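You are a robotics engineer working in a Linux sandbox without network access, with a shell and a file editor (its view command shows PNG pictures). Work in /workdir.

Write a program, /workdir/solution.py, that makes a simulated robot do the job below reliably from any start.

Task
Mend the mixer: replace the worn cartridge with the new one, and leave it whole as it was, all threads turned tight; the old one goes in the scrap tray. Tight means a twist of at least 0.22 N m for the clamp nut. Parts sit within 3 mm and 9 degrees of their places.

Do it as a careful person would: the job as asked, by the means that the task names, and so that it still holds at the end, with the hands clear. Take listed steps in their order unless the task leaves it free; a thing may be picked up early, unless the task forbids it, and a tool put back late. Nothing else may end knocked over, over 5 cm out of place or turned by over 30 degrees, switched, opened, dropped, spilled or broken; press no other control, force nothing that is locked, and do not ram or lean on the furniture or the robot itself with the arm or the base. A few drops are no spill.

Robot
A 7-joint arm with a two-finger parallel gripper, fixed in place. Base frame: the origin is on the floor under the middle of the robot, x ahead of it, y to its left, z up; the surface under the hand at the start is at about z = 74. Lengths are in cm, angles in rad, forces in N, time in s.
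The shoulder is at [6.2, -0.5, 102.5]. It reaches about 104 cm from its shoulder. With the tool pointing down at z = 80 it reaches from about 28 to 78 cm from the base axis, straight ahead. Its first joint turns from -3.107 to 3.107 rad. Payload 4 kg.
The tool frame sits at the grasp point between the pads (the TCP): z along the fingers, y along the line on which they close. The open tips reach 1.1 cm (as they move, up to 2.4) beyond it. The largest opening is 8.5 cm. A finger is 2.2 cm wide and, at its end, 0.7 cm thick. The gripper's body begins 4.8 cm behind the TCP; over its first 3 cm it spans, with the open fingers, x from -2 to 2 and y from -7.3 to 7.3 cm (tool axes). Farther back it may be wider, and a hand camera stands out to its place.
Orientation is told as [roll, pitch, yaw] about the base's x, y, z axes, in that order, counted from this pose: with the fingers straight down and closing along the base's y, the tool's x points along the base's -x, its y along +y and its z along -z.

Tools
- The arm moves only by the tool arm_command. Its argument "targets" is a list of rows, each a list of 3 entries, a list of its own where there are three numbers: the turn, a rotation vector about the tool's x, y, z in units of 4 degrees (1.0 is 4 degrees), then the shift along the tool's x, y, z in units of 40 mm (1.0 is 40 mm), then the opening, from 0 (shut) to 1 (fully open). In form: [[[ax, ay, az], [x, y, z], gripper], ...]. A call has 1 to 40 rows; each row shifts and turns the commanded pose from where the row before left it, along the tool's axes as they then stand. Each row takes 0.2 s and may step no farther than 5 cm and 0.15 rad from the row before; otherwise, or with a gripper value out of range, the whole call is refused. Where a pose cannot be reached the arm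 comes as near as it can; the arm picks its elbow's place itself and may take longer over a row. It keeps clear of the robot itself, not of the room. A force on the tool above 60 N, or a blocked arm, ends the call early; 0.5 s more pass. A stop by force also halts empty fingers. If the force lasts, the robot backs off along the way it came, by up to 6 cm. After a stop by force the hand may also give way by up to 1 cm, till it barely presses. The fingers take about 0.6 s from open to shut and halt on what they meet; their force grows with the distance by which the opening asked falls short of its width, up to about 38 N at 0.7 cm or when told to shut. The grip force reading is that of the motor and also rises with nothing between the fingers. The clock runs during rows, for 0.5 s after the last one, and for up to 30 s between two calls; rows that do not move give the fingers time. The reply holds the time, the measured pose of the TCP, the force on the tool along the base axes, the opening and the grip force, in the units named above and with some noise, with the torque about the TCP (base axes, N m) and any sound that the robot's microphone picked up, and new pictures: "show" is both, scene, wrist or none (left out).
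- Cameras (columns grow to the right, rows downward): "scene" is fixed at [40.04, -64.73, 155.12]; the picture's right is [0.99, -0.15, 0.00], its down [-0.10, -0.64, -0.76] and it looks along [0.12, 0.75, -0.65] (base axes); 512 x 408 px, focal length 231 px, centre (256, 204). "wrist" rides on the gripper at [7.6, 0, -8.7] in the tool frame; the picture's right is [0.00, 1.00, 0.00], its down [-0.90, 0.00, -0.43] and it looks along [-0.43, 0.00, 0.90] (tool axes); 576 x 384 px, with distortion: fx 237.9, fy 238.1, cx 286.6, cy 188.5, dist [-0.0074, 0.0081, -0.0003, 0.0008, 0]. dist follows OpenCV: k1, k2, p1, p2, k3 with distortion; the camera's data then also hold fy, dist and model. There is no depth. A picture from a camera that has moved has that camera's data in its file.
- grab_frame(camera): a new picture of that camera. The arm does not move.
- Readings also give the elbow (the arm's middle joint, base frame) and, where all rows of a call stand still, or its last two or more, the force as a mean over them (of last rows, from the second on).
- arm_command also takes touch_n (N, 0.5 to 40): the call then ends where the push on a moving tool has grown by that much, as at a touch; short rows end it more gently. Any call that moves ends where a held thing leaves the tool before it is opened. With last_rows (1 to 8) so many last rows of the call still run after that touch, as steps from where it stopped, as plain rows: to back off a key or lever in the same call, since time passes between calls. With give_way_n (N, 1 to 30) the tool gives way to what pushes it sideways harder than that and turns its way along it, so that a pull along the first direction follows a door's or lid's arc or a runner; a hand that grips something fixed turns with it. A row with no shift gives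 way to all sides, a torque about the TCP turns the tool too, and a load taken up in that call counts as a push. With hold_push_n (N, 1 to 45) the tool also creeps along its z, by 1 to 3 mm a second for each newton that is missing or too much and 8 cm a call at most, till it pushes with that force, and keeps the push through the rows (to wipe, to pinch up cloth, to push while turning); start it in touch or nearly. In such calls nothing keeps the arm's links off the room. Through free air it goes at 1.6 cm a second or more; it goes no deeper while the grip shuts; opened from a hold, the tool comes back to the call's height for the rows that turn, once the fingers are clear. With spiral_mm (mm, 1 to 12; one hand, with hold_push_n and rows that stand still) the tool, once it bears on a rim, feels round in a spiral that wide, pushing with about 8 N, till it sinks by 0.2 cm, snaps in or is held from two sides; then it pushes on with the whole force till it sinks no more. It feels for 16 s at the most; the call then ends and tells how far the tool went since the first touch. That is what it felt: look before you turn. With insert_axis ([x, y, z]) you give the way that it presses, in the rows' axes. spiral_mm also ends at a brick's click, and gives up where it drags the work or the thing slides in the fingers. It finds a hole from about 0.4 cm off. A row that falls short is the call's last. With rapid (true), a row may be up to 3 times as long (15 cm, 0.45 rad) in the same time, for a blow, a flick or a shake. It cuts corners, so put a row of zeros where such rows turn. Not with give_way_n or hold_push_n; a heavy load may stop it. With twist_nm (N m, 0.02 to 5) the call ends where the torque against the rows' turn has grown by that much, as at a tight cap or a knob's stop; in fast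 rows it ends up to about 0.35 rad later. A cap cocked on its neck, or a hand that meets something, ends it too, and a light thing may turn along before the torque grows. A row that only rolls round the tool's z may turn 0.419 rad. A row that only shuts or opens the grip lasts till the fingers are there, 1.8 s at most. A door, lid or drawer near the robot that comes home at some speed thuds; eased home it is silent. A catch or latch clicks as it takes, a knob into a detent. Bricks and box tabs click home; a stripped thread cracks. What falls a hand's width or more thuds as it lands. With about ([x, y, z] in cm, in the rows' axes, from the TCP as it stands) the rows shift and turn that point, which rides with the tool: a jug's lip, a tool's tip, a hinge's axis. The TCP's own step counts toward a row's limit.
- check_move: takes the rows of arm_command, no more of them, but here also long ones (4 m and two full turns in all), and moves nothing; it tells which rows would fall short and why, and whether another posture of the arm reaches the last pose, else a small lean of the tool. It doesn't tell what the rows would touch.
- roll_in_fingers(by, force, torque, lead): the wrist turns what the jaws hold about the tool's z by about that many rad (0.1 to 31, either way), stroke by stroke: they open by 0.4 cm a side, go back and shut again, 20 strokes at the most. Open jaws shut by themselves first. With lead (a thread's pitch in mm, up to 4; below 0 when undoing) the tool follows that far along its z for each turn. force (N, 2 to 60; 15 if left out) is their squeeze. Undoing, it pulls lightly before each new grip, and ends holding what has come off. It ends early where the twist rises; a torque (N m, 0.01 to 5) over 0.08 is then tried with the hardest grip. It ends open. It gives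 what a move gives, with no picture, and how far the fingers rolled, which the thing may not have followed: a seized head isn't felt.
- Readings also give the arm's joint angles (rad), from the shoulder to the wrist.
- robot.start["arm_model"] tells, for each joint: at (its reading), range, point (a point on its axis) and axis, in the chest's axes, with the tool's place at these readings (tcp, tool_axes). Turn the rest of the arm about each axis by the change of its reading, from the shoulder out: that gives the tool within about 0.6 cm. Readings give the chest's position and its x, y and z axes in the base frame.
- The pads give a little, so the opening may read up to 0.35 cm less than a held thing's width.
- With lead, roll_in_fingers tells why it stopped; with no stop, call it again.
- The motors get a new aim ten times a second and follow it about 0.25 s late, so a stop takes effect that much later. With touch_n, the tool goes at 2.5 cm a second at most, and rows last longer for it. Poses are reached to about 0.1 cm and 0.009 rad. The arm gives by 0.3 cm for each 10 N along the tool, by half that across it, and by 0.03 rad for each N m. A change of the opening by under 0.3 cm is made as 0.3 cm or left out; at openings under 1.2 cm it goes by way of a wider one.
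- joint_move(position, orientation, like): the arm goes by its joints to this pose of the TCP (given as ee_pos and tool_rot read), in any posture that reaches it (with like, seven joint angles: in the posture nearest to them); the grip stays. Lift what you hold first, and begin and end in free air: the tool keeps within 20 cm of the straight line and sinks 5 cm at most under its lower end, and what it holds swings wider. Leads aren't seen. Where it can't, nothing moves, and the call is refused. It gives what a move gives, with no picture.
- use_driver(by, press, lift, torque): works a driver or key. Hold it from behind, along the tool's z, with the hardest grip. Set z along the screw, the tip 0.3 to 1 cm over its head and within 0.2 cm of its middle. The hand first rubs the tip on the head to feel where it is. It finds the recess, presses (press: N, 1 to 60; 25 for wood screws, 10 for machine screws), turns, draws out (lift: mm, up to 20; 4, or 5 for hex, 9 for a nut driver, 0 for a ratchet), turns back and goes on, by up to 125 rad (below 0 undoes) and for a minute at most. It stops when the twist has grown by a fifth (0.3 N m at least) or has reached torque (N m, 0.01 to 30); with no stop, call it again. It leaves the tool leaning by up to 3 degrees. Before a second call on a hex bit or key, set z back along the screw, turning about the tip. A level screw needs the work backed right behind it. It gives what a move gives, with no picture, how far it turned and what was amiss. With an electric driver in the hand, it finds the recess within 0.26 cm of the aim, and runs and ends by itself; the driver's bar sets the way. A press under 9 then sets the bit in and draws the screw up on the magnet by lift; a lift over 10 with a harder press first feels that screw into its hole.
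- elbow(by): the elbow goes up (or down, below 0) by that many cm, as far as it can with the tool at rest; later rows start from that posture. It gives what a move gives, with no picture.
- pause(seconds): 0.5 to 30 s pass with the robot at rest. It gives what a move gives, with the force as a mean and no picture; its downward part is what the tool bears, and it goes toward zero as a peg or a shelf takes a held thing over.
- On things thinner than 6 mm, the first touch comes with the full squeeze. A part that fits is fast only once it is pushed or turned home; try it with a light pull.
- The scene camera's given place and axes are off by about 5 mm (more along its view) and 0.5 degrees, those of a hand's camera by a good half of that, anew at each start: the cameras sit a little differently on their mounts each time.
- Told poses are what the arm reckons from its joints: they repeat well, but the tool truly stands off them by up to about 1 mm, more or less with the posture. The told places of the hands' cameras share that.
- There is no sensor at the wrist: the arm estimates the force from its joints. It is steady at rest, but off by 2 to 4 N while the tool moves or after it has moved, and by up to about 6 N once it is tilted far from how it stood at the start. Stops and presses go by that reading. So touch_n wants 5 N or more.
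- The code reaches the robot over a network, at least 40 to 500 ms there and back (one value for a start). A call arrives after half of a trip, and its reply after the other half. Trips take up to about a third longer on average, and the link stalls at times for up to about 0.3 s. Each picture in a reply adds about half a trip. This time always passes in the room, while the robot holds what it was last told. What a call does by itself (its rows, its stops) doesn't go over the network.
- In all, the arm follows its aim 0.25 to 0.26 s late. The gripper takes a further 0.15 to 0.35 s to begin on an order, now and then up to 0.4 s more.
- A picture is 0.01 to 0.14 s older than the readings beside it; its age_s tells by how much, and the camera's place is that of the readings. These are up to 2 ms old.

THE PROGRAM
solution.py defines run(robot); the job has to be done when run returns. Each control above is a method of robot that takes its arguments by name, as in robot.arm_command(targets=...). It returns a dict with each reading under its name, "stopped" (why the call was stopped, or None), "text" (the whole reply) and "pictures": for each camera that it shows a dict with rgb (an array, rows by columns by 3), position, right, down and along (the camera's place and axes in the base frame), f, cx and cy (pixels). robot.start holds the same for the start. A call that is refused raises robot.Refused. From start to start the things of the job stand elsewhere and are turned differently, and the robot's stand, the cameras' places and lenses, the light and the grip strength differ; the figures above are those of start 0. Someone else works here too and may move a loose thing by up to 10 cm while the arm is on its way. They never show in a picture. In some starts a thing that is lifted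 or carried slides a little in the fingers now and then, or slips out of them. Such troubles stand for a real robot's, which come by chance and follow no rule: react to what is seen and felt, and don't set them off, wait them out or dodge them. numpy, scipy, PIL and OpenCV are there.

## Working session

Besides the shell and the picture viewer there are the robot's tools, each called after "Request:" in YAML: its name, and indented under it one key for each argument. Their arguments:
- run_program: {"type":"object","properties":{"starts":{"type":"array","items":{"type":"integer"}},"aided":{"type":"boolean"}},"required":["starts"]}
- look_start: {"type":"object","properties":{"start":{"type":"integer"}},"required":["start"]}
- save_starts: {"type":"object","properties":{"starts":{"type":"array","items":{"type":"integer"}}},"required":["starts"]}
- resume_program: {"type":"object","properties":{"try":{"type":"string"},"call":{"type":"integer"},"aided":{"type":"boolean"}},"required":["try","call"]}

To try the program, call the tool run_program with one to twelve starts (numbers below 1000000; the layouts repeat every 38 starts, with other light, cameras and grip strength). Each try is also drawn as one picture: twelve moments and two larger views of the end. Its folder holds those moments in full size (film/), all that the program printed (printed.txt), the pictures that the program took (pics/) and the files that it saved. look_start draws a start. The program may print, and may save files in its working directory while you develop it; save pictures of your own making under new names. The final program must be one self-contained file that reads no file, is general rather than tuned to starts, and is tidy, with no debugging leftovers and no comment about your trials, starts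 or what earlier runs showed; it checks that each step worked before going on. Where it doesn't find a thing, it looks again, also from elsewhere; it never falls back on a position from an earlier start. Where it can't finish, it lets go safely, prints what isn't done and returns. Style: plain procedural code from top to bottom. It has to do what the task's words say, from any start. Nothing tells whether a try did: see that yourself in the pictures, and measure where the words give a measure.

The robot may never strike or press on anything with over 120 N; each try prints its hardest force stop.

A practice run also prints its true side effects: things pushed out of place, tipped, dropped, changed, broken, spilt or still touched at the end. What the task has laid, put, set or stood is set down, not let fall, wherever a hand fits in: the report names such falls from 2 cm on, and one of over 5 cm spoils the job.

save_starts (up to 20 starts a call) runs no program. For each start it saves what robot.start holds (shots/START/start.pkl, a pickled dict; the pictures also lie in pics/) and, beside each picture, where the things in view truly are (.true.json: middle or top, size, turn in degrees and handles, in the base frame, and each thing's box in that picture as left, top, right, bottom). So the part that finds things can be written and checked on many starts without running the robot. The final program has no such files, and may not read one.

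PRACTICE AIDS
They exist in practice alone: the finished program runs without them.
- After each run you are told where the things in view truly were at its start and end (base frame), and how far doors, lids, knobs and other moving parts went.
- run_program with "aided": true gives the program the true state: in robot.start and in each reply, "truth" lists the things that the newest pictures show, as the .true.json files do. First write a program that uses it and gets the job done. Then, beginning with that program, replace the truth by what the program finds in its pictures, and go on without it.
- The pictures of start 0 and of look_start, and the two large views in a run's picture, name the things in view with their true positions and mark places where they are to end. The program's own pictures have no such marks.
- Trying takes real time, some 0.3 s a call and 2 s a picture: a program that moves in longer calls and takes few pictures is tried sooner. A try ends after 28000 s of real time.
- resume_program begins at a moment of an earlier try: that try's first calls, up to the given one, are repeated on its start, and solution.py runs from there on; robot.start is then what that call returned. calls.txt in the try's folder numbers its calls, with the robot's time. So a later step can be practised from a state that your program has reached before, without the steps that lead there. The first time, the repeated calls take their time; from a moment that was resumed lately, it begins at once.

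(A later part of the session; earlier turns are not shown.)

```bash
cd /workdir && ls && cat dev/a1.py && ls runs | tail -30
```

```text
dev
pics
runs
shots
solution.py
start0
import numpy as np, cv2, pickle
from scipy.spatial.transform import Rotation as Rot
R0=np.diag([-1.,1.,-1.]); Z=np.array([0,0,1.]); T=74.0
class S: pass
class Lost(Exception): pass
def wrap(a): return (a+np.pi)%(2*np.pi)-np.pi
def ori(e): return Rot.from_euler('xyz',e).as_matrix()@R0
def unwrap(yaw,p,j7=0):
    mid=np.arctan2(p[1],p[0]-6)+np.pi+j7
    return mid+wrap(yaw-mid)
def sync():
    S.p=np.array(S.r['ee_pos']); e=np.array(S.r['tool_rot']); e[2]=unwrap(e[2],S.p,S.r['joint angles'][6]); S.e=e
def note(r,tag=''):
    S.r=r
    extra=[l for l in r['text'].split('\n') if not l.startswith(('joints allow','stopped','mean f')) and l.split(':')[0] not in ('time_s','ee_pos','tool_rot','wrist_force','wrist_torque','width','grasp_force','joint angles','elbow','chest position','chest axes')]
    print(tag,'t',r['time_s'],'p',r['ee_pos'],r['tool_rot'],'F',r['wrist_force'],'T',r['wrist_torque'],'w',r['width'],r['grasp_force'],'j',np.round(r['joint angles'],1)[[0,2,6]],(r['stopped'] or '')[:90],extra or '')
    return r
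def move(p=None,yaw=None,g=None,pitch=0,roll=0,step=3.0,tag='move',**kw):
    if g is not None: S.g=g
    p=S.p if p is None else np.array(p,float)
    e=np.array([roll,pitch,S.e[2] if yaw is None else unwrap(yaw,p)])
    n=int(max(1,np.ceil(np.linalg.norm(p-S.p)/step),np.ceil(np.linalg.norm(e-S.e)/0.14)))
    rows=[]
    for i in range(n):
        A,B=ori(S.e+(e-S.e)*i/n),ori(S.e+(e-S.e)*(i+1)/n)
        rows.append([list(np.degrees(Rot.from_matrix(A.T@B).as_rotvec())/4),list(A.T@(p-S.p)/n/4),S.g])
    S.p,S.e=p,e
    while rows:
        r=note(S.robot.arm_command(targets=rows[:40],**kw),tag); rows=rows[40:]
        if 'out of reach' in r['text'] and tag!='calib': sync(); raise Lost('reach')
        if r['stopped']:
            sync()
            if 'force' not in r['stopped'] and tag!='off': raise Lost(r['stopped'])
            break
    if np.linalg.norm(np.array(r['ee_pos'])-S.p)>0.2 and abs(r['wrist_force'][2])<5: sync()
    return r
def fine(p,yaw=None,**kw):
    move(p,yaw,**kw)
    for i in range(3):
        if np.linalg.norm((np.array(S.r['ee_pos'])-p)[:2])<0.05: break
        S.p=np.array(S.r['ee_pos']); move(p,yaw,tag=' fix')
def grip(w):
    S.g=w/8.5
    return note(S.robot.arm_command(targets=[[[0,0,0],[0,0,0],S.g]]*2),'grip')
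def snap(name):
    r=S.robot.grab_frame(camera='wrist')
    d=dict(r['pictures']['wrist']); d['truth']=r.get('truth')
    for k in ('ee_pos','tool_rot','width','time_s'): d[k]=S.r[k]
    S.n+=1
    d['png']=cv2.imencode('.png',d.pop('rgb')[...,::-1])[1]
    pickle.dump(d,open(f'{S.n:03d}_{name}.pkl','wb'))
    for t in r['truth']: S.true[t['name']+('' if 'centre' in t else ' top')]=t
    return {t['name']:t for t in r['truth'] if 'centre' in t}
def show(name,tag):
    t=snap(tag+'_'+name.replace(' ','')).get(name)
    if t:
        Rt=ori(S.r['tool_rot']); print('   TRUE',tag,name,t['centre'],'yaw',t['yaw'],'tilt',t['tilt'],'in hand',np.round(Rt.T@(np.array(t['centre'])-S.r['ee_pos']),2))
    else: print('   TRUE',tag,name,'not seen')
    return t
def u(a): return np.array([np.cos(a),np.sin(a),0])
def at(p,z): return np.array([p[0],p[1],T+z])
def axis_of(t):
    a=np.radians(t['yaw']+90); c=np.array(t['centre'])
    if 'cartridge' in t['name']: c=c-0.15*u(a)
    if 'lever' in t['name']: c=c+2.7*u(a)
    return c,a
# name: width, grip height over its foot, foot when mounted
PART={'mixer lever':(4.0,2.8,12.85),'trim dome':(5.5,2.6,9.5),'limit ring':(3.4,2.55,11.3),'clamp nut':(4.75,2.5,9.6),'worn cartridge':(1.0,7.85,7.0),'new cartridge':(1.0,7.85,7.0)}
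def carry_off(name,spot,floor=0):
    w,h,foot=PART[name]
    show(name,'gripped')
    move(at(S.M,(16 if 'cart' not in name else 12.5)+h),step=0.6,tag='lift'); sync()
    show(name,'lifted')
    move(at(spot,S.p[2]-T),S.psi)
    show(name,'carried')
    move(at(spot,floor+h+2))
    show(name,'low')
    move(at(spot,floor+h-0.6),step=0.3,touch_n=6,tag='touch')
    grip(w+2.4)
    show(name,'released')
    move(at(spot,20)); sync()
def pick(name):
    w,h,foot=PART[name]
    c,a=axis_of(S.true[name]); yaw=S.psi
    for k in range(3):
        move(at(c+7.6*u(S.psi),20),S.psi,g=1)
        t=show(name,'nadir')
        c,a=axis_of(t or S.true[name])
        if 'cart' in name: yaw=S.psi+wrap(4*(a-S.psi))/4
        if 'lever' in name: yaw=a+np.pi
        move(at(c,20),yaw,g=(w+2.4)/8.5)
        fine(at(c,h+5))
        t=show(name,'pre')
        if t and np.linalg.norm((axis_of(t)[0]-c)[:2])<0.3: break
        print('MOVED',name); move(at(c,20))
    if t['tilt']>5: raise Lost('tipped')
    move(at(c,h),step=0.5,touch_n=8)
    grip(0)
    show(name,'picked')
    if abs(S.r['width']-w)>0.4: raise Lost('missed')
    top=(16 if 'cart' not in name else 12.5)+h
    move(at(c,top))
    show(name,'raised')
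    turn=S.psi if 'cart' not in name else yaw+S.th-a
    move(at(S.M,top),turn)
    t=show(name,'over')
    off=axis_of(t)[0]-S.r['ee_pos']; off[2]=0
    fine(at(S.M-off,top-0.5))
    return S.M-off
def press(force,depth):
    return note(S.robot.arm_command(targets=[[[0,0,0],[0,0,0],S.g]]*depth,hold_push_n=force),'press')
def job(robot):
    st=robot.start
    for t in st['truth']: S.true[t['name']+('' if 'centre' in t else ' top')]=t
    S.M,S.th=axis_of(S.true['trim dome']); S.psi=S.th+np.pi; M,th,psi=S.M,S.th,S.psi
    p=at(M-4*u(th),36); az=np.arctan2(p[1],p[0]-6)
    note(robot.joint_move(position=list(p),orientation=[0,0,wrap(psi)],like=[az,0.5,0,1.2,0,1.4,0]),'joint'); sync()
    snap('survey')
    for dy,z,back,pitch,roll in [(0,22,3,0,0),(1.7,22,3,0,0),(0,22,6,0.35,0),(-1.7,22,3,0,0),(0,23,3,0,0.35),(0,23,3,0,-0.35)]:
        move(at(M+back*u(psi+dy),z),psi+dy,pitch=pitch,roll=roll,tag='calib'); sync(); snap('calib')
    obst=[(axis_of(S.true['new cartridge'])[0],8),(np.array(S.true['scrap tray top']['top']),14),(M,12),(M-9*u(th),9)]
    spots={}
    for name in ('mixer lever','trim dome','limit ring','clamp nut'):
        best=None
        for a in np.arange(-22,0,1.):
            for b in np.arange(-25,26,1.):
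                q=M+a*u(th)+b*u(th+np.pi/2)
                qs=[q,q-6*u(th)] if 'lever' in name else [q]
                if not 42<np.hypot(*q[:2])<75 or any(np.hypot(*(x-o)[:2])<r for o,r in obst for x in qs): continue
                if best is None or np.hypot(a,b)<best[0]: best=(np.hypot(a,b),q,qs)
        spots[name]=best[1]; obst+=[(x,8.5) for x in best[2]]
    for name in ('mixer lever','trim dome','limit ring','clamp nut','worn cartridge'):
        w,h,foot=PART[name]
        move(at(M+7.6*u(th+np.pi),22),psi,g=1); show(name,'top')
        move(at(M,21),psi,g=min(1,(w+2.4)/8.5))
        fine(at(M,foot+h+3)); show(name,'above')
        move(at(M,foot+h),step=0.5,touch_n=8)
        if 'nut' in name:
            for k in range(4):
                r=note(robot.roll_in_fingers(by=-30,force=30,lead=-2),'roll'); sync(); show(name,'roll')
                if r['width']<5.2: break
            S.g=0
            move(S.p+4*Z,step=0.6)
        else:
            grip(0)
            for k in range(12):
                if name not in ('trim dome','worn cartridge'): break
                r=move(S.p+0.2*Z,tag='pull')
                if k>1 and r['wrist_force'][2]>-4: break
        if 'cart' in name:
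            carry_off(name,np.array(S.true['scrap tray top']['top']),0.4)
            print('   TRUE tray',S.true['scrap tray top'])
        else: carry_off(name,spots[name])
    move(at(M+7.6*u(th+np.pi),20),psi,g=1); snap('empty')
    for name in ('new cartridge','clamp nut','limit ring','trim dome','mixer lever'):
        w,h,foot=PART[name]
        q=pick(name)
        move(at(q,foot+h-1),step=0.25,touch_n=6,tag='touch')
        show(name,'touch')
        if 'cart' in name:
            press(35,15)
        if 'dome' in name:
            press(20,8)
        show(name,'pressed')
        if 'nut' in name:
            for k in range(5):
                r=note(robot.roll_in_fingers(by=30,force=30,lead=2,torque=0.35),'roll'); sync(); show(name,'roll')
                if r['stopped']: break
            S.g=7/8.5
        else: grip(w+2.4)
        sync(); move(S.p+5*Z); sync()
        show(name,'let')
        if 'dome' in name:
            move(at(M,18),psi,g=2.8/8.5)
            move(at(M,14),step=0.25,touch_n=6,tag='touch'); press(40,8); sync(); move(S.p+3*Z,tag='off'); move(S.p+3*Z,tag='off'); sync(); show(name,'pushed')
        move(at(M,22),psi)
    move(at(M+7.6*u(th+np.pi),22),psi,g=1); show('mixer lever','end')
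def run(robot):
    S.robot=robot; S.r=robot.start; S.g=1; S.n=0; S.true={}; sync()
    try: job(robot)
    except Lost as e:
        print('LOST',e)
        robot.pause(seconds=2); snap('lost')
        move(at(S.p,30),g=1); snap('lost2'); print(S.true)
003_start9
004_start9
005_start9
006_start9
007_start9
008_start9
009_start9
010_start9
011_start9
012_start9
013_start0
013_start20
014_start1
014_start10
014_start2
014_start21
014_start25
014_start3
014_start35
014_start4
014_start5
014_start6
014_start7
014_start8
```

```bash
cd /workdir && cat dev/tile.py && ls shots/0 shots/0/pics && cat shots/0/pics/*wrist*.true.json | head -c 3000 && ls runs/014_start1 | head -100
```

```text
import cv2,numpy as np,sys
# tile.py out scale x0,y0,x1,y1 cols files...   (pictures turned by 180 degrees after the crop)
out,sc,box,cols=sys.argv[1],float(sys.argv[2]),sys.argv[3],int(sys.argv[4])
ims=[]
for f in sys.argv[5:]:
    a=cv2.imread(f)
    if box!='-':
        x0,y0,x1,y1=map(int,box.split(',')); a=a[y0:y1,x0:x1]
    a=cv2.resize(np.ascontiguousarray(a[::-1,::-1]),None,fx=sc,fy=sc,interpolation=cv2.INTER_CUBIC)
    cv2.putText(a,'/'.join(f.split('/')[-2:]),(4,14),0,0.45,(0,255,255),1)
    ims.append(a)
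while len(ims)%cols: ims.append(np.zeros_like(ims[0]))
cv2.imwrite(out,np.vstack([np.hstack(ims[i:i+cols]) for i in range(0,len(ims),cols)]))
shots/0:
pics
start.pkl

shots/0/pics:
000_scene.json
000_scene.png
000_scene.true.json
000_wrist.json
000_wrist.png
000_wrist.true.json
{"time_s": 0.0, "things": [{"name": "new cartridge", "centre": [70.8, -4.4, 77.9], "size": [3.5, 3.8, 7.8], "yaw": -120.0, "tilt": 0, "foot_top_z": [74.0, 81.8], "box": [305, 245, 322, 277]}, {"name": "mixer lever", "centre": [64.7, 14.0, 88.6], "size": [4.0, 9.4, 3.5], "yaw": -90.0, "tilt": 3, "foot_top_z": [86.6, 90.7], "box": [428, 263, 448, 290]}, {"name": "trim dome", "centre": [67.5, 14.0, 85.2], "size": [5.5, 5.5, 3.4], "yaw": -90.0, "tilt": 0, "foot_top_z": [83.5, 86.9], "box": [417, 259, 429, 274]}, {"name": "scrap tray", "top": [58.0, -7.5, 74.4], "size": [10.0, 12.0], "yaw": 24.0}, {"name": "scrap tray", "centre": [58.0, -7.5, 75.5], "size": [11.0, 13.0, 3.0], "yaw": 24.0, "tilt": 0, "foot_top_z": [74.0, 77.0], "box": [262, 173, 339, 240]}]}001_survey.pkl
002_calib.pkl
003_calib.pkl
004_calib.pkl
005_calib.pkl
006_calib.pkl
007_calib.pkl
008_top_mixerlever.pkl
009_above_mixerlever.pkl
010_gripped_mixerlever.pkl
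011_lifted_mixerlever.pkl
012_carried_mixerlever.pkl
013_low_mixerlever.pkl
014_released_mixerlever.pkl
015_top_trimdome.pkl
016_above_trimdome.pkl
017_gripped_trimdome.pkl
018_lifted_trimdome.pkl
019_carried_trimdome.pkl
020_low_trimdome.pkl
021_released_trimdome.pkl
022_top_limitring.pkl
023_above_limitring.pkl
024_gripped_limitring.pkl
025_lifted_limitring.pkl
026_carried_limitring.pkl
027_low_limitring.pkl
028_released_limitring.pkl
029_top_clampnut.pkl
030_above_clampnut.pkl
031_roll_clampnut.pkl
032_roll_clampnut.pkl
033_gripped_clampnut.pkl
034_lifted_clampnut.pkl
035_carried_clampnut.pkl
036_low_clampnut.pkl
037_released_clampnut.pkl
038_top_worncartridge.pkl
039_above_worncartridge.pkl
040_gripped_worncartridge.pkl
041_lifted_worncartridge.pkl
042_carried_worncartridge.pkl
043_low_worncartridge.pkl
044_released_worncartridge.pkl
045_empty.pkl
046_nadir_newcartridge.pkl
047_pre_newcartridge.pkl
048_picked_newcartridge.pkl
049_raised_newcartridge.pkl
050_lost.pkl
051_lost2.pkl
calls.txt
film
film.png
pics
printed.txt
solution.py
```

```bash
cd /workdir && for s in 1 2 3 4 5 6 7 10 25; do echo "== $s"; grep -E "TRUE (gripped|lifted|carried|low|picked|raised|over|touch) |MOVED|LOST|heard" runs/014_start$s/printed.txt | sed -E 's/.*(heard: [a-z]*).*/\1/' | awk '{ $1=""; print }' | sed -E 's/\[[0-9. ,-]*\] yaw/yaw/; s/ +/ /g' | python3 -c "
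import sys,re
cur=None;out=''
for l in sys.stdin:
    m=re.match(r' ?(\w+) (\w+ \w+) yaw (\S+) tilt (\S+) in hand \[(.*)\]',l)
    if not m: out+=' <'+l.strip()+'>'; continue
    if m[2]!=cur: print(out); out=m[2]+':'; cur=m[2]
    v=[float(x) for x in m[5].split()]
    out+=' %s(%.2f %.2f %.2f t%s)'%(m[1][:2],*v,m[4])
print(out)
"; done
```

```text
== 1

mixer lever: gr(-2.81 0.04 1.03 t3) li(-2.73 0.06 1.08 t3) ca(-2.76 -0.02 0.98 t3) lo(-2.82 -0.05 0.92 t3) <pop>
trim dome: gr(0.03 0.06 0.85 t0) li(-0.05 0.00 0.92 t0) ca(-0.03 0.01 0.95 t1) lo(-0.06 0.04 0.93 t0)
limit ring: gr(-0.04 0.03 2.08 t0) li(-0.00 0.01 2.11 t0) ca(-0.06 -0.00 2.16 t0) lo(-0.10 0.03 2.11 t0)
clamp nut: gr(0.03 -0.08 1.80 t0) li(0.01 -0.05 1.79 t0) ca(-0.01 0.01 1.78 t0) lo(-0.04 0.04 1.69 t0)
worn cartridge: gr(0.06 0.02 4.05 t0) li(0.03 0.06 4.03 t0) ca(0.02 0.06 4.09 t1) lo(-0.02 0.06 4.15 t1)
new cartridge: pi(-0.09 0.16 4.03 t0) ra(-0.03 0.17 3.98 t0) <thud> <stopped in row 6: the held thing left the tool; the commanded pose is now the measured one>
== 2

mixer lever: gr(-2.80 -0.01 1.01 t3) li(-2.79 -0.05 1.01 t3) ca(-2.70 -0.03 0.92 t3) lo(-2.78 0.02 0.96 t3) <pop>
trim dome: gr(-0.02 0.00 0.82 t0) li(0.04 0.02 0.92 t0) ca(-0.03 0.01 0.85 t0) lo(0.05 -0.06 0.90 t0)
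limit ring: gr(0.01 -0.01 2.07 t0) li(0.02 -0.04 2.09 t0) ca(-0.01 -0.06 2.03 t0) lo(-0.03 -0.00 2.05 t1)
clamp nut: gr(0.01 0.02 1.70 t1) li(-0.05 0.04 1.68 t1) ca(0.04 0.01 1.66 t2) lo(0.00 -0.00 1.73 t2)
worn cartridge: gr(0.17 0.03 4.10 t0) li(0.11 -0.01 4.05 t0) ca(0.19 -0.01 4.07 t1) lo(0.17 0.02 4.10 t1)
new cartridge: pi(-0.03 -0.19 4.11 t0) ra(0.02 -0.15 4.11 t0) ov(-0.06 -0.15 4.10 t1) to(-0.09 -0.10 4.10 t1)
clamp nut: pi(-0.03 -0.01 1.52 t0) ra(-0.03 0.01 1.56 t0) ov(0.05 -0.06 1.45 t0) to(-0.03 -0.05 1.60 t1)
limit ring: pi(0.07 -0.07 2.05 t0) ra(0.08 -0.08 1.97 t0) ov(0.14 -0.09 2.05 t0) to(0.10 -0.03 2.03 t0)
trim dome: pi(-0.02 -0.04 0.83 t0) ra(-0.01 0.00 0.80 t0) ov(-0.03 -0.02 0.88 t0) to(-0.04 0.00 0.85 t0) <snap>
mixer lever: pi(-2.74 0.05 1.05 t0) ra(-2.69 0.02 1.10 t0) ov(-2.73 0.04 0.99 t0) to(-2.67 0.01 1.02 t0)
== 3

mixer lever: gr(-2.76 0.05 1.04 t3) li(-2.72 0.00 1.05 t3) ca(-2.76 0.03 0.94 t3) lo(-2.78 -0.01 0.96 t3) <pop>
trim dome: gr(-0.08 0.04 0.91 t0) li(-0.06 -0.00 0.98 t0) ca(-0.07 0.10 0.94 t1) lo(-0.07 -0.04 0.99 t1)
limit ring: gr(-0.03 0.00 2.07 t0) li(-0.03 0.04 2.11 t0) ca(0.01 -0.04 2.10 t0) lo(-0.10 0.03 2.05 t0)
clamp nut: gr(0.01 -0.03 1.97 t1) li(-0.06 0.03 1.91 t0) ca(-0.03 -0.02 1.99 t1) lo(-0.08 0.01 2.00 t1)
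worn cartridge: gr(0.21 0.04 3.95 t0) li(0.21 -0.03 3.96 t0) ca(0.18 0.00 3.88 t0) lo(0.14 -0.04 3.97 t0)
new cartridge: pi(-0.21 -0.01 3.95 t0) ra(-0.21 0.00 3.96 t0) ov(-0.15 -0.01 3.90 t0) to(-0.20 -0.01 3.93 t0)
clamp nut: pi(0.02 0.02 1.57 t0) ra(0.08 0.02 1.63 t0) ov(0.06 -0.05 1.62 t0) to(0.03 -0.03 1.63 t0)
limit ring: pi(-0.07 -0.01 2.04 t0) ra(-0.10 -0.04 2.03 t0) ov(-0.07 -0.03 2.05 t0) to(-0.07 0.02 2.04 t0)
trim dome: pi(-0.00 0.04 0.95 t0) ra(-0.04 -0.02 0.97 t0) ov(-0.03 0.03 0.95 t0) to(-0.05 -0.03 1.00 t0) <snap>
mixer lever: pi(-2.75 0.02 1.00 t0) ra(-2.69 0.03 1.05 t0) ov(-2.66 -0.04 1.01 t0) to(-2.70 -0.01 0.99 t0)
== 4

mixer lever: gr(-2.79 0.04 1.04 t3) li(-2.71 -0.01 1.04 t3) ca(-2.71 -0.05 1.02 t3) lo(-2.77 -0.01 1.06 t3) <pop>
trim dome: gr(0.11 0.04 0.83 t0) li(0.02 -0.07 0.85 t0) ca(0.11 0.03 0.82 t0) lo(0.09 -0.01 0.81 t0)
limit ring: gr(-0.06 -0.05 2.14 t0) li(-0.05 -0.03 2.18 t0) ca(-0.03 -0.02 2.09 t0) lo(-0.06 -0.07 2.16 t0)
clamp nut: gr(0.00 0.02 1.88 t0) li(-0.00 -0.03 1.90 t0) ca(-0.00 -0.06 1.88 t0) lo(-0.03 0.01 1.92 t0)
worn cartridge: gr(0.25 0.05 3.92 t0) li(0.16 0.01 3.93 t0) ca(0.22 -0.06 3.98 t0) lo(0.13 -0.05 3.97 t0)
new cartridge: pi(-0.24 0.03 3.94 t0) ra(-0.29 -0.02 3.98 t0) ov(-0.25 -0.06 3.98 t0) to(-0.27 0.05 3.91 t0)
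clamp nut: pi(-0.06 -0.06 1.61 t0) ra(-0.14 0.01 1.58 t0) ov(-0.16 -0.06 1.65 t0) to(-0.12 -0.05 1.60 t0)
limit ring: pi(0.06 -0.05 2.07 t0) ra(0.14 -0.02 2.05 t0) ov(0.12 -0.05 2.09 t0) to(0.10 -0.02 2.06 t0)
trim dome: pi(-0.00 0.01 0.97 t0) ra(-0.02 -0.01 0.99 t0) ov(0.01 0.02 0.95 t0) to(0.01 -0.03 1.02 t0) <snap>
mixer lever: pi(-2.64 0.03 1.01 t0) ra(-2.57 -0.05 1.00 t0) ov(-2.69 -0.06 1.05 t0) to(-2.60 0.03 1.00 t0)
== 5

mixer lever: gr(-2.78 -0.01 1.00 t3) li(-2.76 0.01 0.97 t3) ca(-2.76 -0.01 0.94 t3) lo(-2.78 -0.01 0.95 t3) <pop>
trim dome: gr(0.00 -0.04 1.32 t0) li(0.03 -0.02 0.96 t1) ca(-0.04 -0.06 0.92 t0) lo(-0.01 -0.04 0.97 t0)
limit ring: gr(0.03 -0.04 2.01 t0) li(0.04 -0.03 2.03 t0) ca(0.01 -0.03 1.93 t0) lo(0.03 0.01 2.00 t0)
clamp nut: gr(-0.10 0.08 1.80 t1) li(-0.06 -0.00 1.83 t1) ca(0.02 -0.10 1.78 t1) lo(0.01 -0.04 1.74 t1)
worn cartridge: gr(0.20 -0.11 3.99 t0) li(0.11 -0.04 4.06 t0) ca(0.23 0.01 4.02 t0) lo(0.14 -0.01 4.06 t0)
new cartridge: pi(-0.02 0.08 4.05 t0) ra(-0.03 0.06 4.11 t0) ov(0.03 0.14 4.02 t0) to(0.04 0.20 4.10 t0)
clamp nut: pi(0.02 -0.03 1.61 t0) ra(0.04 -0.11 1.61 t0) ov(0.05 -0.01 1.58 t0) to(0.03 -0.04 1.66 t0)
limit ring: pi(-0.05 -0.06 2.03 t0) ra(-0.08 -0.00 2.00 t0) ov(-0.08 -0.04 2.03 t0) to(-0.12 -0.01 2.01 t0)
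trim dome: pi(0.03 -0.10 0.92 t0) ra(0.01 -0.06 0.88 t0) ov(0.05 -0.05 0.97 t0) to(0.02 0.00 0.97 t0) <snap>
mixer lever: pi(-2.67 -0.03 0.99 t0) ra(-2.71 -0.05 0.99 t0) ov(-2.71 -0.05 1.04 t0) to(-2.62 -0.05 0.98 t0)
== 6

mixer lever: gr(-2.80 0.04 1.06 t3) li(-2.78 0.02 1.01 t3) ca(-2.81 0.05 1.09 t3) lo(-2.78 0.08 1.05 t3) <pop>
trim dome: gr(0.05 0.06 0.95 t1) li(0.03 0.08 0.90 t1) ca(0.08 0.03 0.94 t1) lo(-0.00 0.02 0.97 t1)
limit ring: gr(0.01 0.03 2.05 t0) li(0.05 0.00 2.04 t0) ca(-0.00 -0.01 1.98 t0) lo(-0.02 -0.02 1.99 t0)
clamp nut: gr(-0.04 0.01 1.74 t0) li(0.03 -0.02 1.73 t0) ca(0.05 -0.03 1.68 t0) lo(-0.03 0.07 1.71 t0)
worn cartridge: gr(0.13 0.01 4.07 t0) li(0.07 0.05 4.08 t0) ca(0.07 0.06 3.99 t0) lo(0.01 0.05 4.09 t0)
new cartridge: pi(-0.11 0.20 3.96 t0) ra(-0.07 0.21 3.91 t0) ov(-0.09 0.08 4.00 t0) to(-0.09 0.19 3.94 t0)
clamp nut: pi(0.03 0.07 1.52 t0) ra(-0.05 0.01 1.59 t0) ov(-0.04 -0.03 1.59 t0) to(-0.02 0.01 1.58 t0)
limit ring: pi(0.05 0.04 2.05 t0) ra(0.08 0.07 2.12 t0) ov(0.05 0.08 2.10 t0) to(0.01 0.05 2.06 t0)
trim dome: pi(0.08 0.03 0.85 t0) ra(0.12 -0.01 0.82 t0) ov(0.01 0.06 0.94 t0) to(0.04 0.06 0.89 t0) <snap>
mixer lever: pi(-2.75 -0.03 0.98 t0) ra(-2.69 0.03 0.98 t0) ov(-2.67 -0.02 0.99 t0) to(-2.73 0.00 0.95 t0)
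== 7

mixer lever: gr(-2.75 0.06 1.08 t3) li(-2.66 0.06 1.08 t3) ca(-2.67 0.04 1.07 t3) lo(-2.74 0.08 1.01 t3) <pop>
trim dome: gr(-0.00 0.10 0.94 t0) li(0.04 0.10 0.90 t0) ca(0.03 0.06 0.81 t0) lo(-0.08 0.03 0.92 t0)
limit ring: gr(0.10 0.10 2.06 t0) li(0.16 0.13 2.05 t0) ca(0.15 -0.07 2.03 t1) lo(0.11 0.09 2.09 t1)
clamp nut: gr(0.04 -0.04 1.79 t1) li(0.02 -0.01 1.82 t1) ca(0.04 0.06 1.76 t1) lo(-0.08 -0.01 1.75 t1)
worn cartridge: gr(0.17 0.11 4.00 t0) li(0.20 0.10 4.02 t0) ca(0.07 0.03 3.94 t0) lo(0.10 -0.01 3.98 t0)
new cartridge: pi(0.17 0.07 4.02 t0) ra(0.12 0.05 4.02 t0) ov(0.12 0.10 4.03 t0) to(0.19 0.08 4.02 t0)
clamp nut: pi(0.02 0.01 1.61 t0) ra(0.04 0.07 1.64 t0) ov(0.02 -0.04 1.65 t0) to(0.10 0.02 1.63 t1)
limit ring: pi(-0.03 0.09 1.97 t0) ra(-0.05 0.13 2.03 t0) ov(-0.03 0.15 1.97 t0) to(-0.08 0.10 1.96 t1)
trim dome: pi(0.01 0.08 0.97 t0) ra(-0.03 0.08 0.91 t0) ov(-0.05 0.11 0.98 t0) to(-0.06 0.11 1.01 t0) <snap>
mixer lever: pi(-2.66 0.07 1.04 t0) <stopped in row 6: the held thing left the tool; the commanded pose is now the measured one>
== 10

mixer lever: gr(-2.81 -0.02 1.07 t3) li(-2.79 0.00 0.96 t3) ca(-2.81 -0.04 1.10 t3) lo(-2.86 -0.03 1.23 t6) <pop>
trim dome: gr(0.02 0.01 0.99 t0) li(0.05 0.02 0.92 t0) ca(0.00 -0.01 1.01 t1) lo(-0.01 0.08 0.97 t1)
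limit ring: gr(-0.03 -0.03 2.01 t0) li(-0.00 -0.04 2.06 t0) ca(-0.04 -0.11 2.04 t0) lo(-0.09 -0.04 2.03 t0)
clamp nut: gr(-0.03 -0.05 1.67 t1) li(0.04 -0.01 1.62 t1) ca(-0.01 0.07 1.58 t1) lo(-0.07 0.05 1.58 t1)
worn cartridge: gr(0.10 0.00 3.97 t0) li(0.10 0.03 3.96 t0) ca(0.06 0.10 4.00 t0) lo(0.04 -0.03 4.00 t0)
new cartridge: pi(-0.02 0.20 3.97 t0) ra(0.00 0.17 4.01 t0) ov(0.02 0.12 4.04 t0) to(-0.03 0.11 3.90 t0)
clamp nut: pi(0.01 0.05 1.70 t0) ra(-0.03 0.00 1.76 t0) ov(-0.00 0.00 1.75 t0) to(0.00 0.03 1.76 t0)
limit ring: pi(-0.05 0.03 2.10 t0) ra(0.07 0.00 2.12 t0) ov(0.04 -0.01 2.10 t0) to(-0.00 0.06 2.08 t0)
trim dome: pi(-0.05 -0.03 1.01 t0) ra(0.02 0.01 1.01 t0) ov(-0.05 -0.02 1.05 t0) to(-0.02 0.01 1.04 t0) <snap>
mixer lever: pi(-2.72 0.00 1.00 t0) ra(-2.64 0.00 1.06 t0) ov(-2.69 -0.03 1.16 t0) to(-2.73 0.01 1.01 t0)
== 25

mixer lever: gr(-2.81 0.04 1.00 t3) li(-2.84 0.01 0.98 t3) ca(-2.80 0.03 1.01 t3) lo(-2.86 0.03 0.96 t3)
trim dome: gr(-0.00 -0.07 0.96 t0) <pop> li(-0.03 -0.03 0.93 t3) ca(0.02 -0.03 1.00 t3) lo(-0.05 -0.00 0.97 t3)
limit ring: gr(-0.03 -0.02 2.14 t0) li(-0.05 0.00 2.14 t0) ca(-0.07 -0.08 2.13 t0) lo(-0.09 -0.04 2.18 t0)
clamp nut: gr(-0.01 -0.04 1.70 t1) li(-0.02 -0.06 1.72 t1) ca(-0.01 -0.05 1.76 t0) lo(-0.01 -0.04 1.76 t0)
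worn cartridge: gr(0.09 0.03 3.98 t0) li(0.04 0.03 4.09 t0) ca(0.09 0.08 3.88 t0) lo(0.08 -0.07 4.00 t0)
new cartridge: pi(-0.02 0.08 3.93 t0) ra(-0.06 0.11 3.91 t0) ov(0.03 0.20 3.90 t0) to(-0.01 0.15 3.93 t0)
clamp nut: pi(0.05 0.03 1.64 t0) ra(0.03 0.03 1.69 t0) ov(-0.00 -0.03 1.68 t0) to(0.04 -0.04 1.70 t0)
limit ring: pi(0.05 -0.02 2.01 t0) ra(-0.03 0.01 2.06 t0) ov(-0.06 -0.00 2.04 t0) to(0.02 0.04 2.01 t0)
trim dome: pi(0.04 0.02 0.87 t0) ra(-0.03 0.01 0.83 t0) ov(-0.04 -0.03 0.95 t0) to(0.01 -0.04 0.89 t0) <snap>
mixer lever: pi(-2.65 0.03 1.08 t0) ra(-2.67 0.13 1.27 t4) ov(-2.70 0.10 1.29 t4) to(-2.67 0.17 1.34 t4)
```

```bash
cd /workdir && tail -12 runs/014_start1/printed.txt | cut -c1-900; echo; tail -10 runs/014_start7/printed.txt | cut -c1-1500; echo; cat runs/014_start1/calls.txt | tail -12 | cut -c1-300
```

```text
move t 277.1 p [60.5, -3.57, 94.04] [-0.002, -0.002, -2.639] F [0.9, 4.4, 0.3] T [-0.72, 0.13, 0.09] w 3.39 0.1 j [-0.1 -0.1  0.5]  
move t 278.7 p [60.47, -3.56, 86.88] [-0.002, 0.0, -2.643] F [4.1, 0.8, 1.7] T [0.02, 0.6, 0.25] w 3.39 0.1 j [-0.1 -0.1  0.5]  
   TRUE pre new cartridge [60.5, -3.7, 77.9] yaw -151.0 tilt 0 in hand [-0.04  0.16  8.98]
move t 281.8 p [60.5, -3.51, 81.93] [-0.002, 0.002, -2.643] F [2.7, 1.1, 1.9] T [-0.14, 0.34, 0.11] w 3.39 0.1 j [-0.1 -0.1  0.5]  
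grip t 283.4 p [60.5, -3.52, 81.93] [0.0, 0.0, -2.634] F [4.4, 0.2, 2.1] T [-0.01, 0.59, 0.15] w 0.99 51.2 j [-0.1 -0.1  0.5]  
   TRUE picked new cartridge [60.5, -3.7, 77.9] yaw -151.0 tilt 0 in hand [-0.09  0.16  4.03]
move t 285.6 p [60.45, -3.54, 94.48] [-0.002, 0.0, -2.634] F [0.8, 0.9, -1.2] T [-0.09, -0.06, 0.09] w 0.99 51.1 j [-0.1 -0.1  0.5]  
   TRUE raised new cartridge [60.5, -3.7, 90.5] yaw -151.0 tilt 0 in hand [-0.03  0.17  3.98]
move t 287.8 p [65.12, 4.62, 94.4] [0.005, -0.002, -1.942] F [1.8, 1.1, 0.5] T [-0.2, 0.07, -0.05] w 0.0 41.1 j [-0.  -0.2  1. ] stopped in row 6: the held thing left the tool; the commanded pose is now the measured one ['heard: thud']
LOST stopped in row 6: the held thing left the tool; the commanded pose is now the measured one
move t 292.6 p [65.02, 4.66, 104.01] [0.007, 0.002, -1.944] F [1.9, 1.9, -3.4] T [-0.13, 0.2, 0.07] w 8.52 0.0 j [-0.  -0.2  1. ]  
{'new cartridge': {'name': 'new cartridge', 'centre': [58.6, -9.1, 75.7], 'size': [3.5, 3.8, 7.8], 'yaw': -151.0, 'tilt': 90, 'foot_top_z': [73.1, 78.2]}, 'mixer lever': {'name': 'mixer lever', 'centre': [56.9, 17.9, 75.8], 'size': [4.0, 9.4, 3.5], 'yaw': -90.0, 'tilt': 0, 'foot_top_z': [74.0, 77.5]}, 'trim dome': {'name': 'trim dome', 'centre': [66.5, 22.9, 75.7], 'size': [5.5, 5.5, 3.4], 'yaw': -91.0, 'tilt': 0, 'foot_top_z': [74.0, 77.3]}, 'scrap tray top': {'name': 'scrap tray', 'top': [65.5, -21.0, 74.4], 'size': [10.0, 12.0], 'yaw': -90.0}, 'mixer leaflet': {'name': 'mixer leaflet', 'centre': [91.0, 17.2, 87.3], 'size': [42.0, 19.3, 26.5], 'yaw': -70.0, 'tilt': 0, 'foot_top_z': [74.0, 100.5]}, 'scrap tray': {'name': 'scrap tray', 'centre': [65.5, -21.0, 75.5], 'size': [11.0, 13.0, 3.0], 'yaw': -90.0, 'tilt': 0, 'foot_top_z': [74.0, 77.0]}, 'limit ring': {'name': 'limit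 ring', 'cent

move t 609.0 p [64.6, 12.8, 93.93] [0.002, -0.005, -3.142] F [-1.2, 0.6, -0.9] T [-0.04, -0.24, -0.04] w 6.4 0.0 j [ 0.2 -0.  -0.2]  
move t 611.0 p [64.61, 12.88, 81.81] [0.002, -0.003, -3.14] F [-1.6, -0.1, 0.1] T [0.09, -0.26, 0.03] w 6.4 0.1 j [ 0.2 -0.  -0.2]  
   TRUE pre mixer lever [61.9, 12.9, 75.8] yaw -90.0 tilt 0 in hand [-2.69 -0.04  6.02]
move t 614.6 p [64.56, 12.88, 76.76] [0.002, -0.003, -3.14] F [-1.0, 0.0, 1.1] T [-0.14, -0.21, 0.0] w 6.4 0.1 j [ 0.2 -0.  -0.2]  
grip t 616.9 p [64.56, 12.88, 76.83] [0.002, -0.003, -3.14] F [-1.1, -0.5, 1.3] T [-0.08, -0.24, -0.01] w 4.0 43.3 j [ 0.2 -0.  -0.2]  
   TRUE picked mixer lever [61.9, 12.8, 75.8] yaw -91.0 tilt 0 in hand [-2.66  0.07  1.04]
move t 619.6 p [64.59, 12.89, 92.3] [0.0, 0.005, -3.14] F [-1.7, 0.2, 1.3] T [-0.01, -0.33, -0.06] w 2.88 1.3 j [ 0.2 -0.  -0.2] stopped in row 6: the held thing left the tool; the commanded pose is now the measured one 
LOST stopped in row 6: the held thing left the tool; the commanded pose is now the measured one
move t 625.1 p [64.52, 12.89, 103.93] [-0.004, -0.002, -3.14] F [-1.6, 0.6, -0.3] T [-0.02, -0.32, -0.06] w 8.48 0.1 j [ 0.2 -0.  -0.2]  
{'new cartridge': {'name': 'new cartridge', 'centre': [72.7, 4.0, 84.9], 'size': [3.5, 3.8, 7.8], 'yaw': -90.0, 'tilt': 0, 'foot_top_z': [81.0, 88.8]}, 'mixer lever': {'name': 'mixer lever', 'centre': [54.4, 11.2, 75.6], 'size': [4.0, 9.4, 3.5], 'yaw': -2.0, 'tilt': 90, 'foot_top_z': [73.1, 78.2]}, 'trim dome': {'name': 'trim dome', 'centre': [72.5, 4.0, 85.2], 'size': [5.5, 5.5, 3.4], 'yaw': -81.0, 'tilt': 0, 'foot_top_z': [83.5, 86.9]}, 'scrap tray top': {'name': 'scrap tray', 'top': [70.5, -26.0, 74.4], 'size': [10.0, 12.0], 'yaw': -90.0}, 'mixer leaflet': {'name': 'mixer leaflet', 'centre': [95.2, 8.6, 87.3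], 'size': [42.0, 19.3, 26.5], 'yaw': -94.0, 'tilt': 0, 'foot_top_z': [74.0, 100.5]}, 'scrap tray': {'name': 'scrap tray', 'centre': [70.5, -26.0, 75.5], 'size': [11.0, 13.0, 3.0], 'yaw': -90.0, 'tilt': 0, 'foot_top_z': [74.0, 77.0]}, 'limit ring': {'name': 'limit ring', 'centre': [72.5, 4.0, 85.8], 'size': [3.4, 3.4, 1.0], 'yaw': -89.0, 'tilt': 0, 'foot_top_z': [85.3, 86.3]}, 'worn cartridge': {'name': 'worn cartridge', 'centre': [70.8, -26.1, 78.3], 'size': [3.5, 3.8, 7.8], 'yaw': -90.0, 'tilt': 0, 'foot_top_z': [74.4, 82.2]}, 'clamp nut': {'name': 'clamp nut', 'centre': [72.5, 4.0, 84.4], 'size': [4.8, 4.8, 1.7], 'yaw': 108.0, 'tilt': 0, 'foot_top_z': [83.6, 85.3]}}

136 278.7 s arm_command
137 278.9 s grab_frame
138 281.8 s arm_command
139 283.4 s arm_command
140 283.7 s grab_frame
141 285.6 s arm_command
142 285.9 s grab_frame
143 287.8 s arm_command
144 290.6 s pause
145 290.9 s grab_frame
146 292.6 s arm_command
147 292.8 s grab_frame
```

View /workdir/runs/014_start7/film.png

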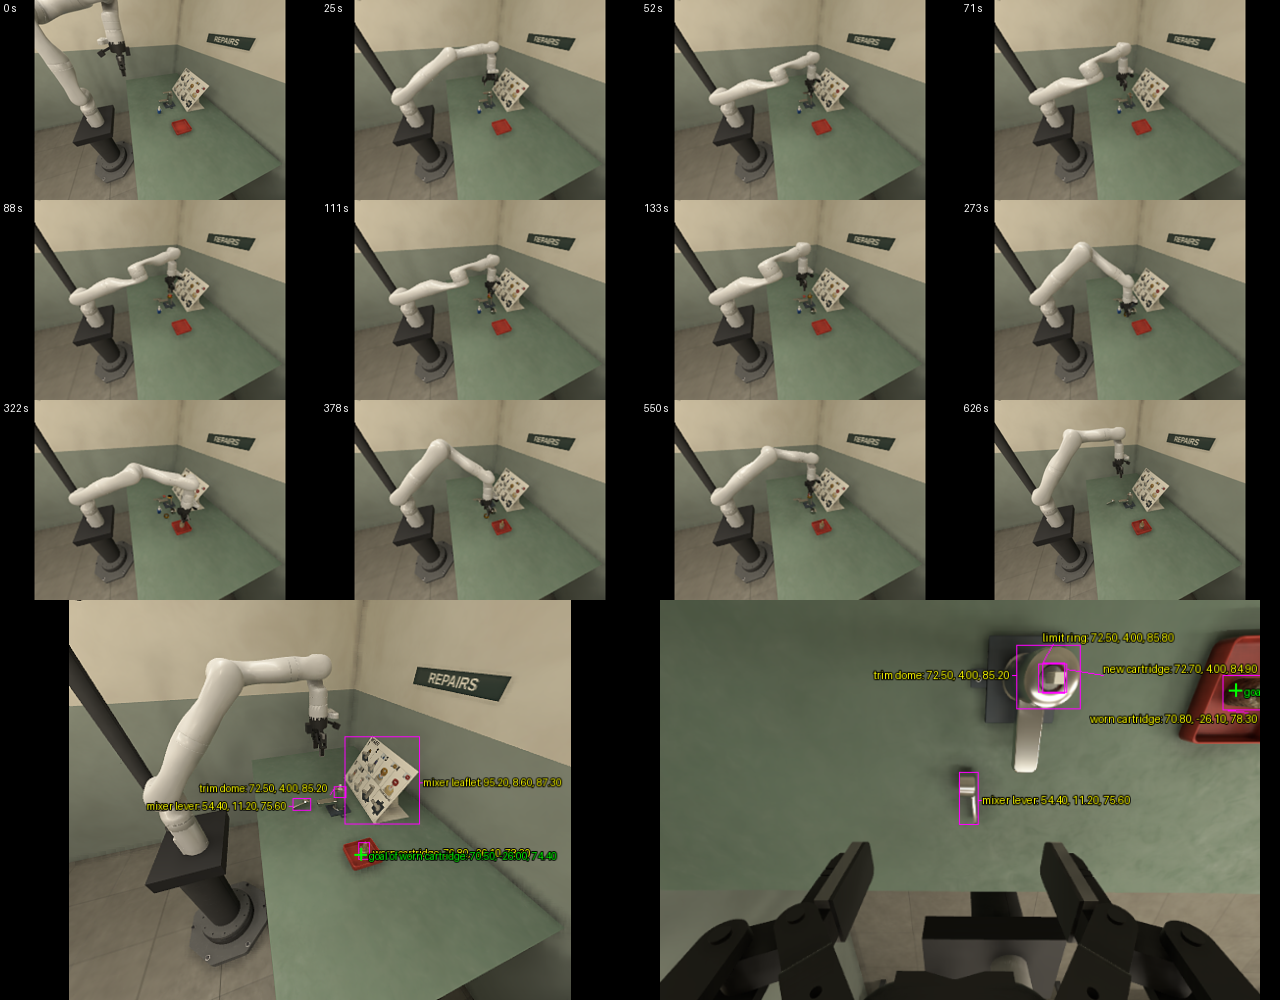

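```bash
cd /workdir && cat > dev/data.py <<'EOF'
import pickle,glob,cv2,numpy as np
def load(f):
    d=pickle.load(open(f,'rb'))
    if 'png' in d: d['rgb']=cv2.imdecode(d['png'],1)[...,::-1].copy()
    d['T']={t['name']+('' if 'centre' in t else ' top'):t for t in (d.get('truth') or [])}
    d['file']=f
    return d
def sheet(out,ims,cols,sc=1,labels=None):
    o=[]
    for i,a in enumerate(ims):
        a=cv2.resize(np.ascontiguousarray(a[...,::-1] if a.ndim==3 else np.dstack([a]*3)),None,fx=sc,fy=sc,interpolation=cv2.INTER_CUBIC if sc>1 else cv2.INTER_AREA)
        if labels: cv2.putText(a,labels[i],(4,14),0,0.45,(0,255,255),1)
        o.append(a)
    while len(o)%cols: o.append(np.zeros_like(o[0]))
    cv2.imwrite(out,np.vstack([np.hstack(o[i:i+cols]) for i in range(0,len(o),cols)]))
EOF
python3 - <<'EOF'
import sys; sys.path.insert(0,'dev')
from data import *
for run in sorted(glob.glob('runs/01[34]_start*')):
    last={}
    for f in sorted(glob.glob(run+'/*.pkl')):
        d=pickle.load(open(f,'rb'))
        for t in d['truth']:
            if 'centre' not in t: continue
            n=t['name']; c=np.array(t['centre'])
            if n in last and np.linalg.norm(c-last[n][0])>0.35 and n.replace(' ','') not in f: print(run,f.split('/')[-1],n,last[n],c,t['yaw'])
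            last[n]=(c,t['yaw'],f.split('/')[-1])
    s=run.split('start')[1]
    st=pickle.load(open(f'shots/{s}/start.pkl','rb'))
    import json
    T={t['name']:t for c in('scene','wrist') for t in json.load(open(f'shots/{s}/pics/000_{c}.true.json'))['things'] if 'centre' in t}
    fs=sorted(glob.glob(run+'/*.pkl'))
    if fs:
        d=load(fs[0])
        for n in T:
            if n in d['T'] and np.linalg.norm(np.array(T[n]['centre'])-d['T'][n]['centre'])>0.3: print(run,'start->survey',n,T[n]['centre'],d['T'][n]['centre'])
EOF
```

```text
runs/013_start20 054_pre_clampnut.pkl worn cartridge (array([ 17.8, -57.8,  88.6]), -180.0, '053_nadir_clampnut.pkl') [ 21.2 -56.9  86.6] -124.0
runs/014_start1 050_lost.pkl new cartridge (array([60.5, -3.7, 90.5]), -151.0, '049_raised_newcartridge.pkl') [58.6 -9.1 75.7] -151.0
runs/014_start7 084_lost.pkl mixer lever (array([61.9, 12.8, 75.8]), -91.0, '083_picked_mixerlever.pkl') [54.4 11.2 75.6] -2.0
```

```bash
cd /workdir && python3 - <<'EOF'
import sys; sys.path.insert(0,'dev')
from data import *
fs=sorted(glob.glob('runs/014_start4/*.pkl'))
sel=[f for f in fs if any(k in f for k in('survey','_top_','nadir','empty'))]
sheet('/tmp/a.png',[load(f)['rgb'] for f in sel],3,0.9,[f.split('/')[-1] for f in sel])
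EOF
```

```text
(no output)
```

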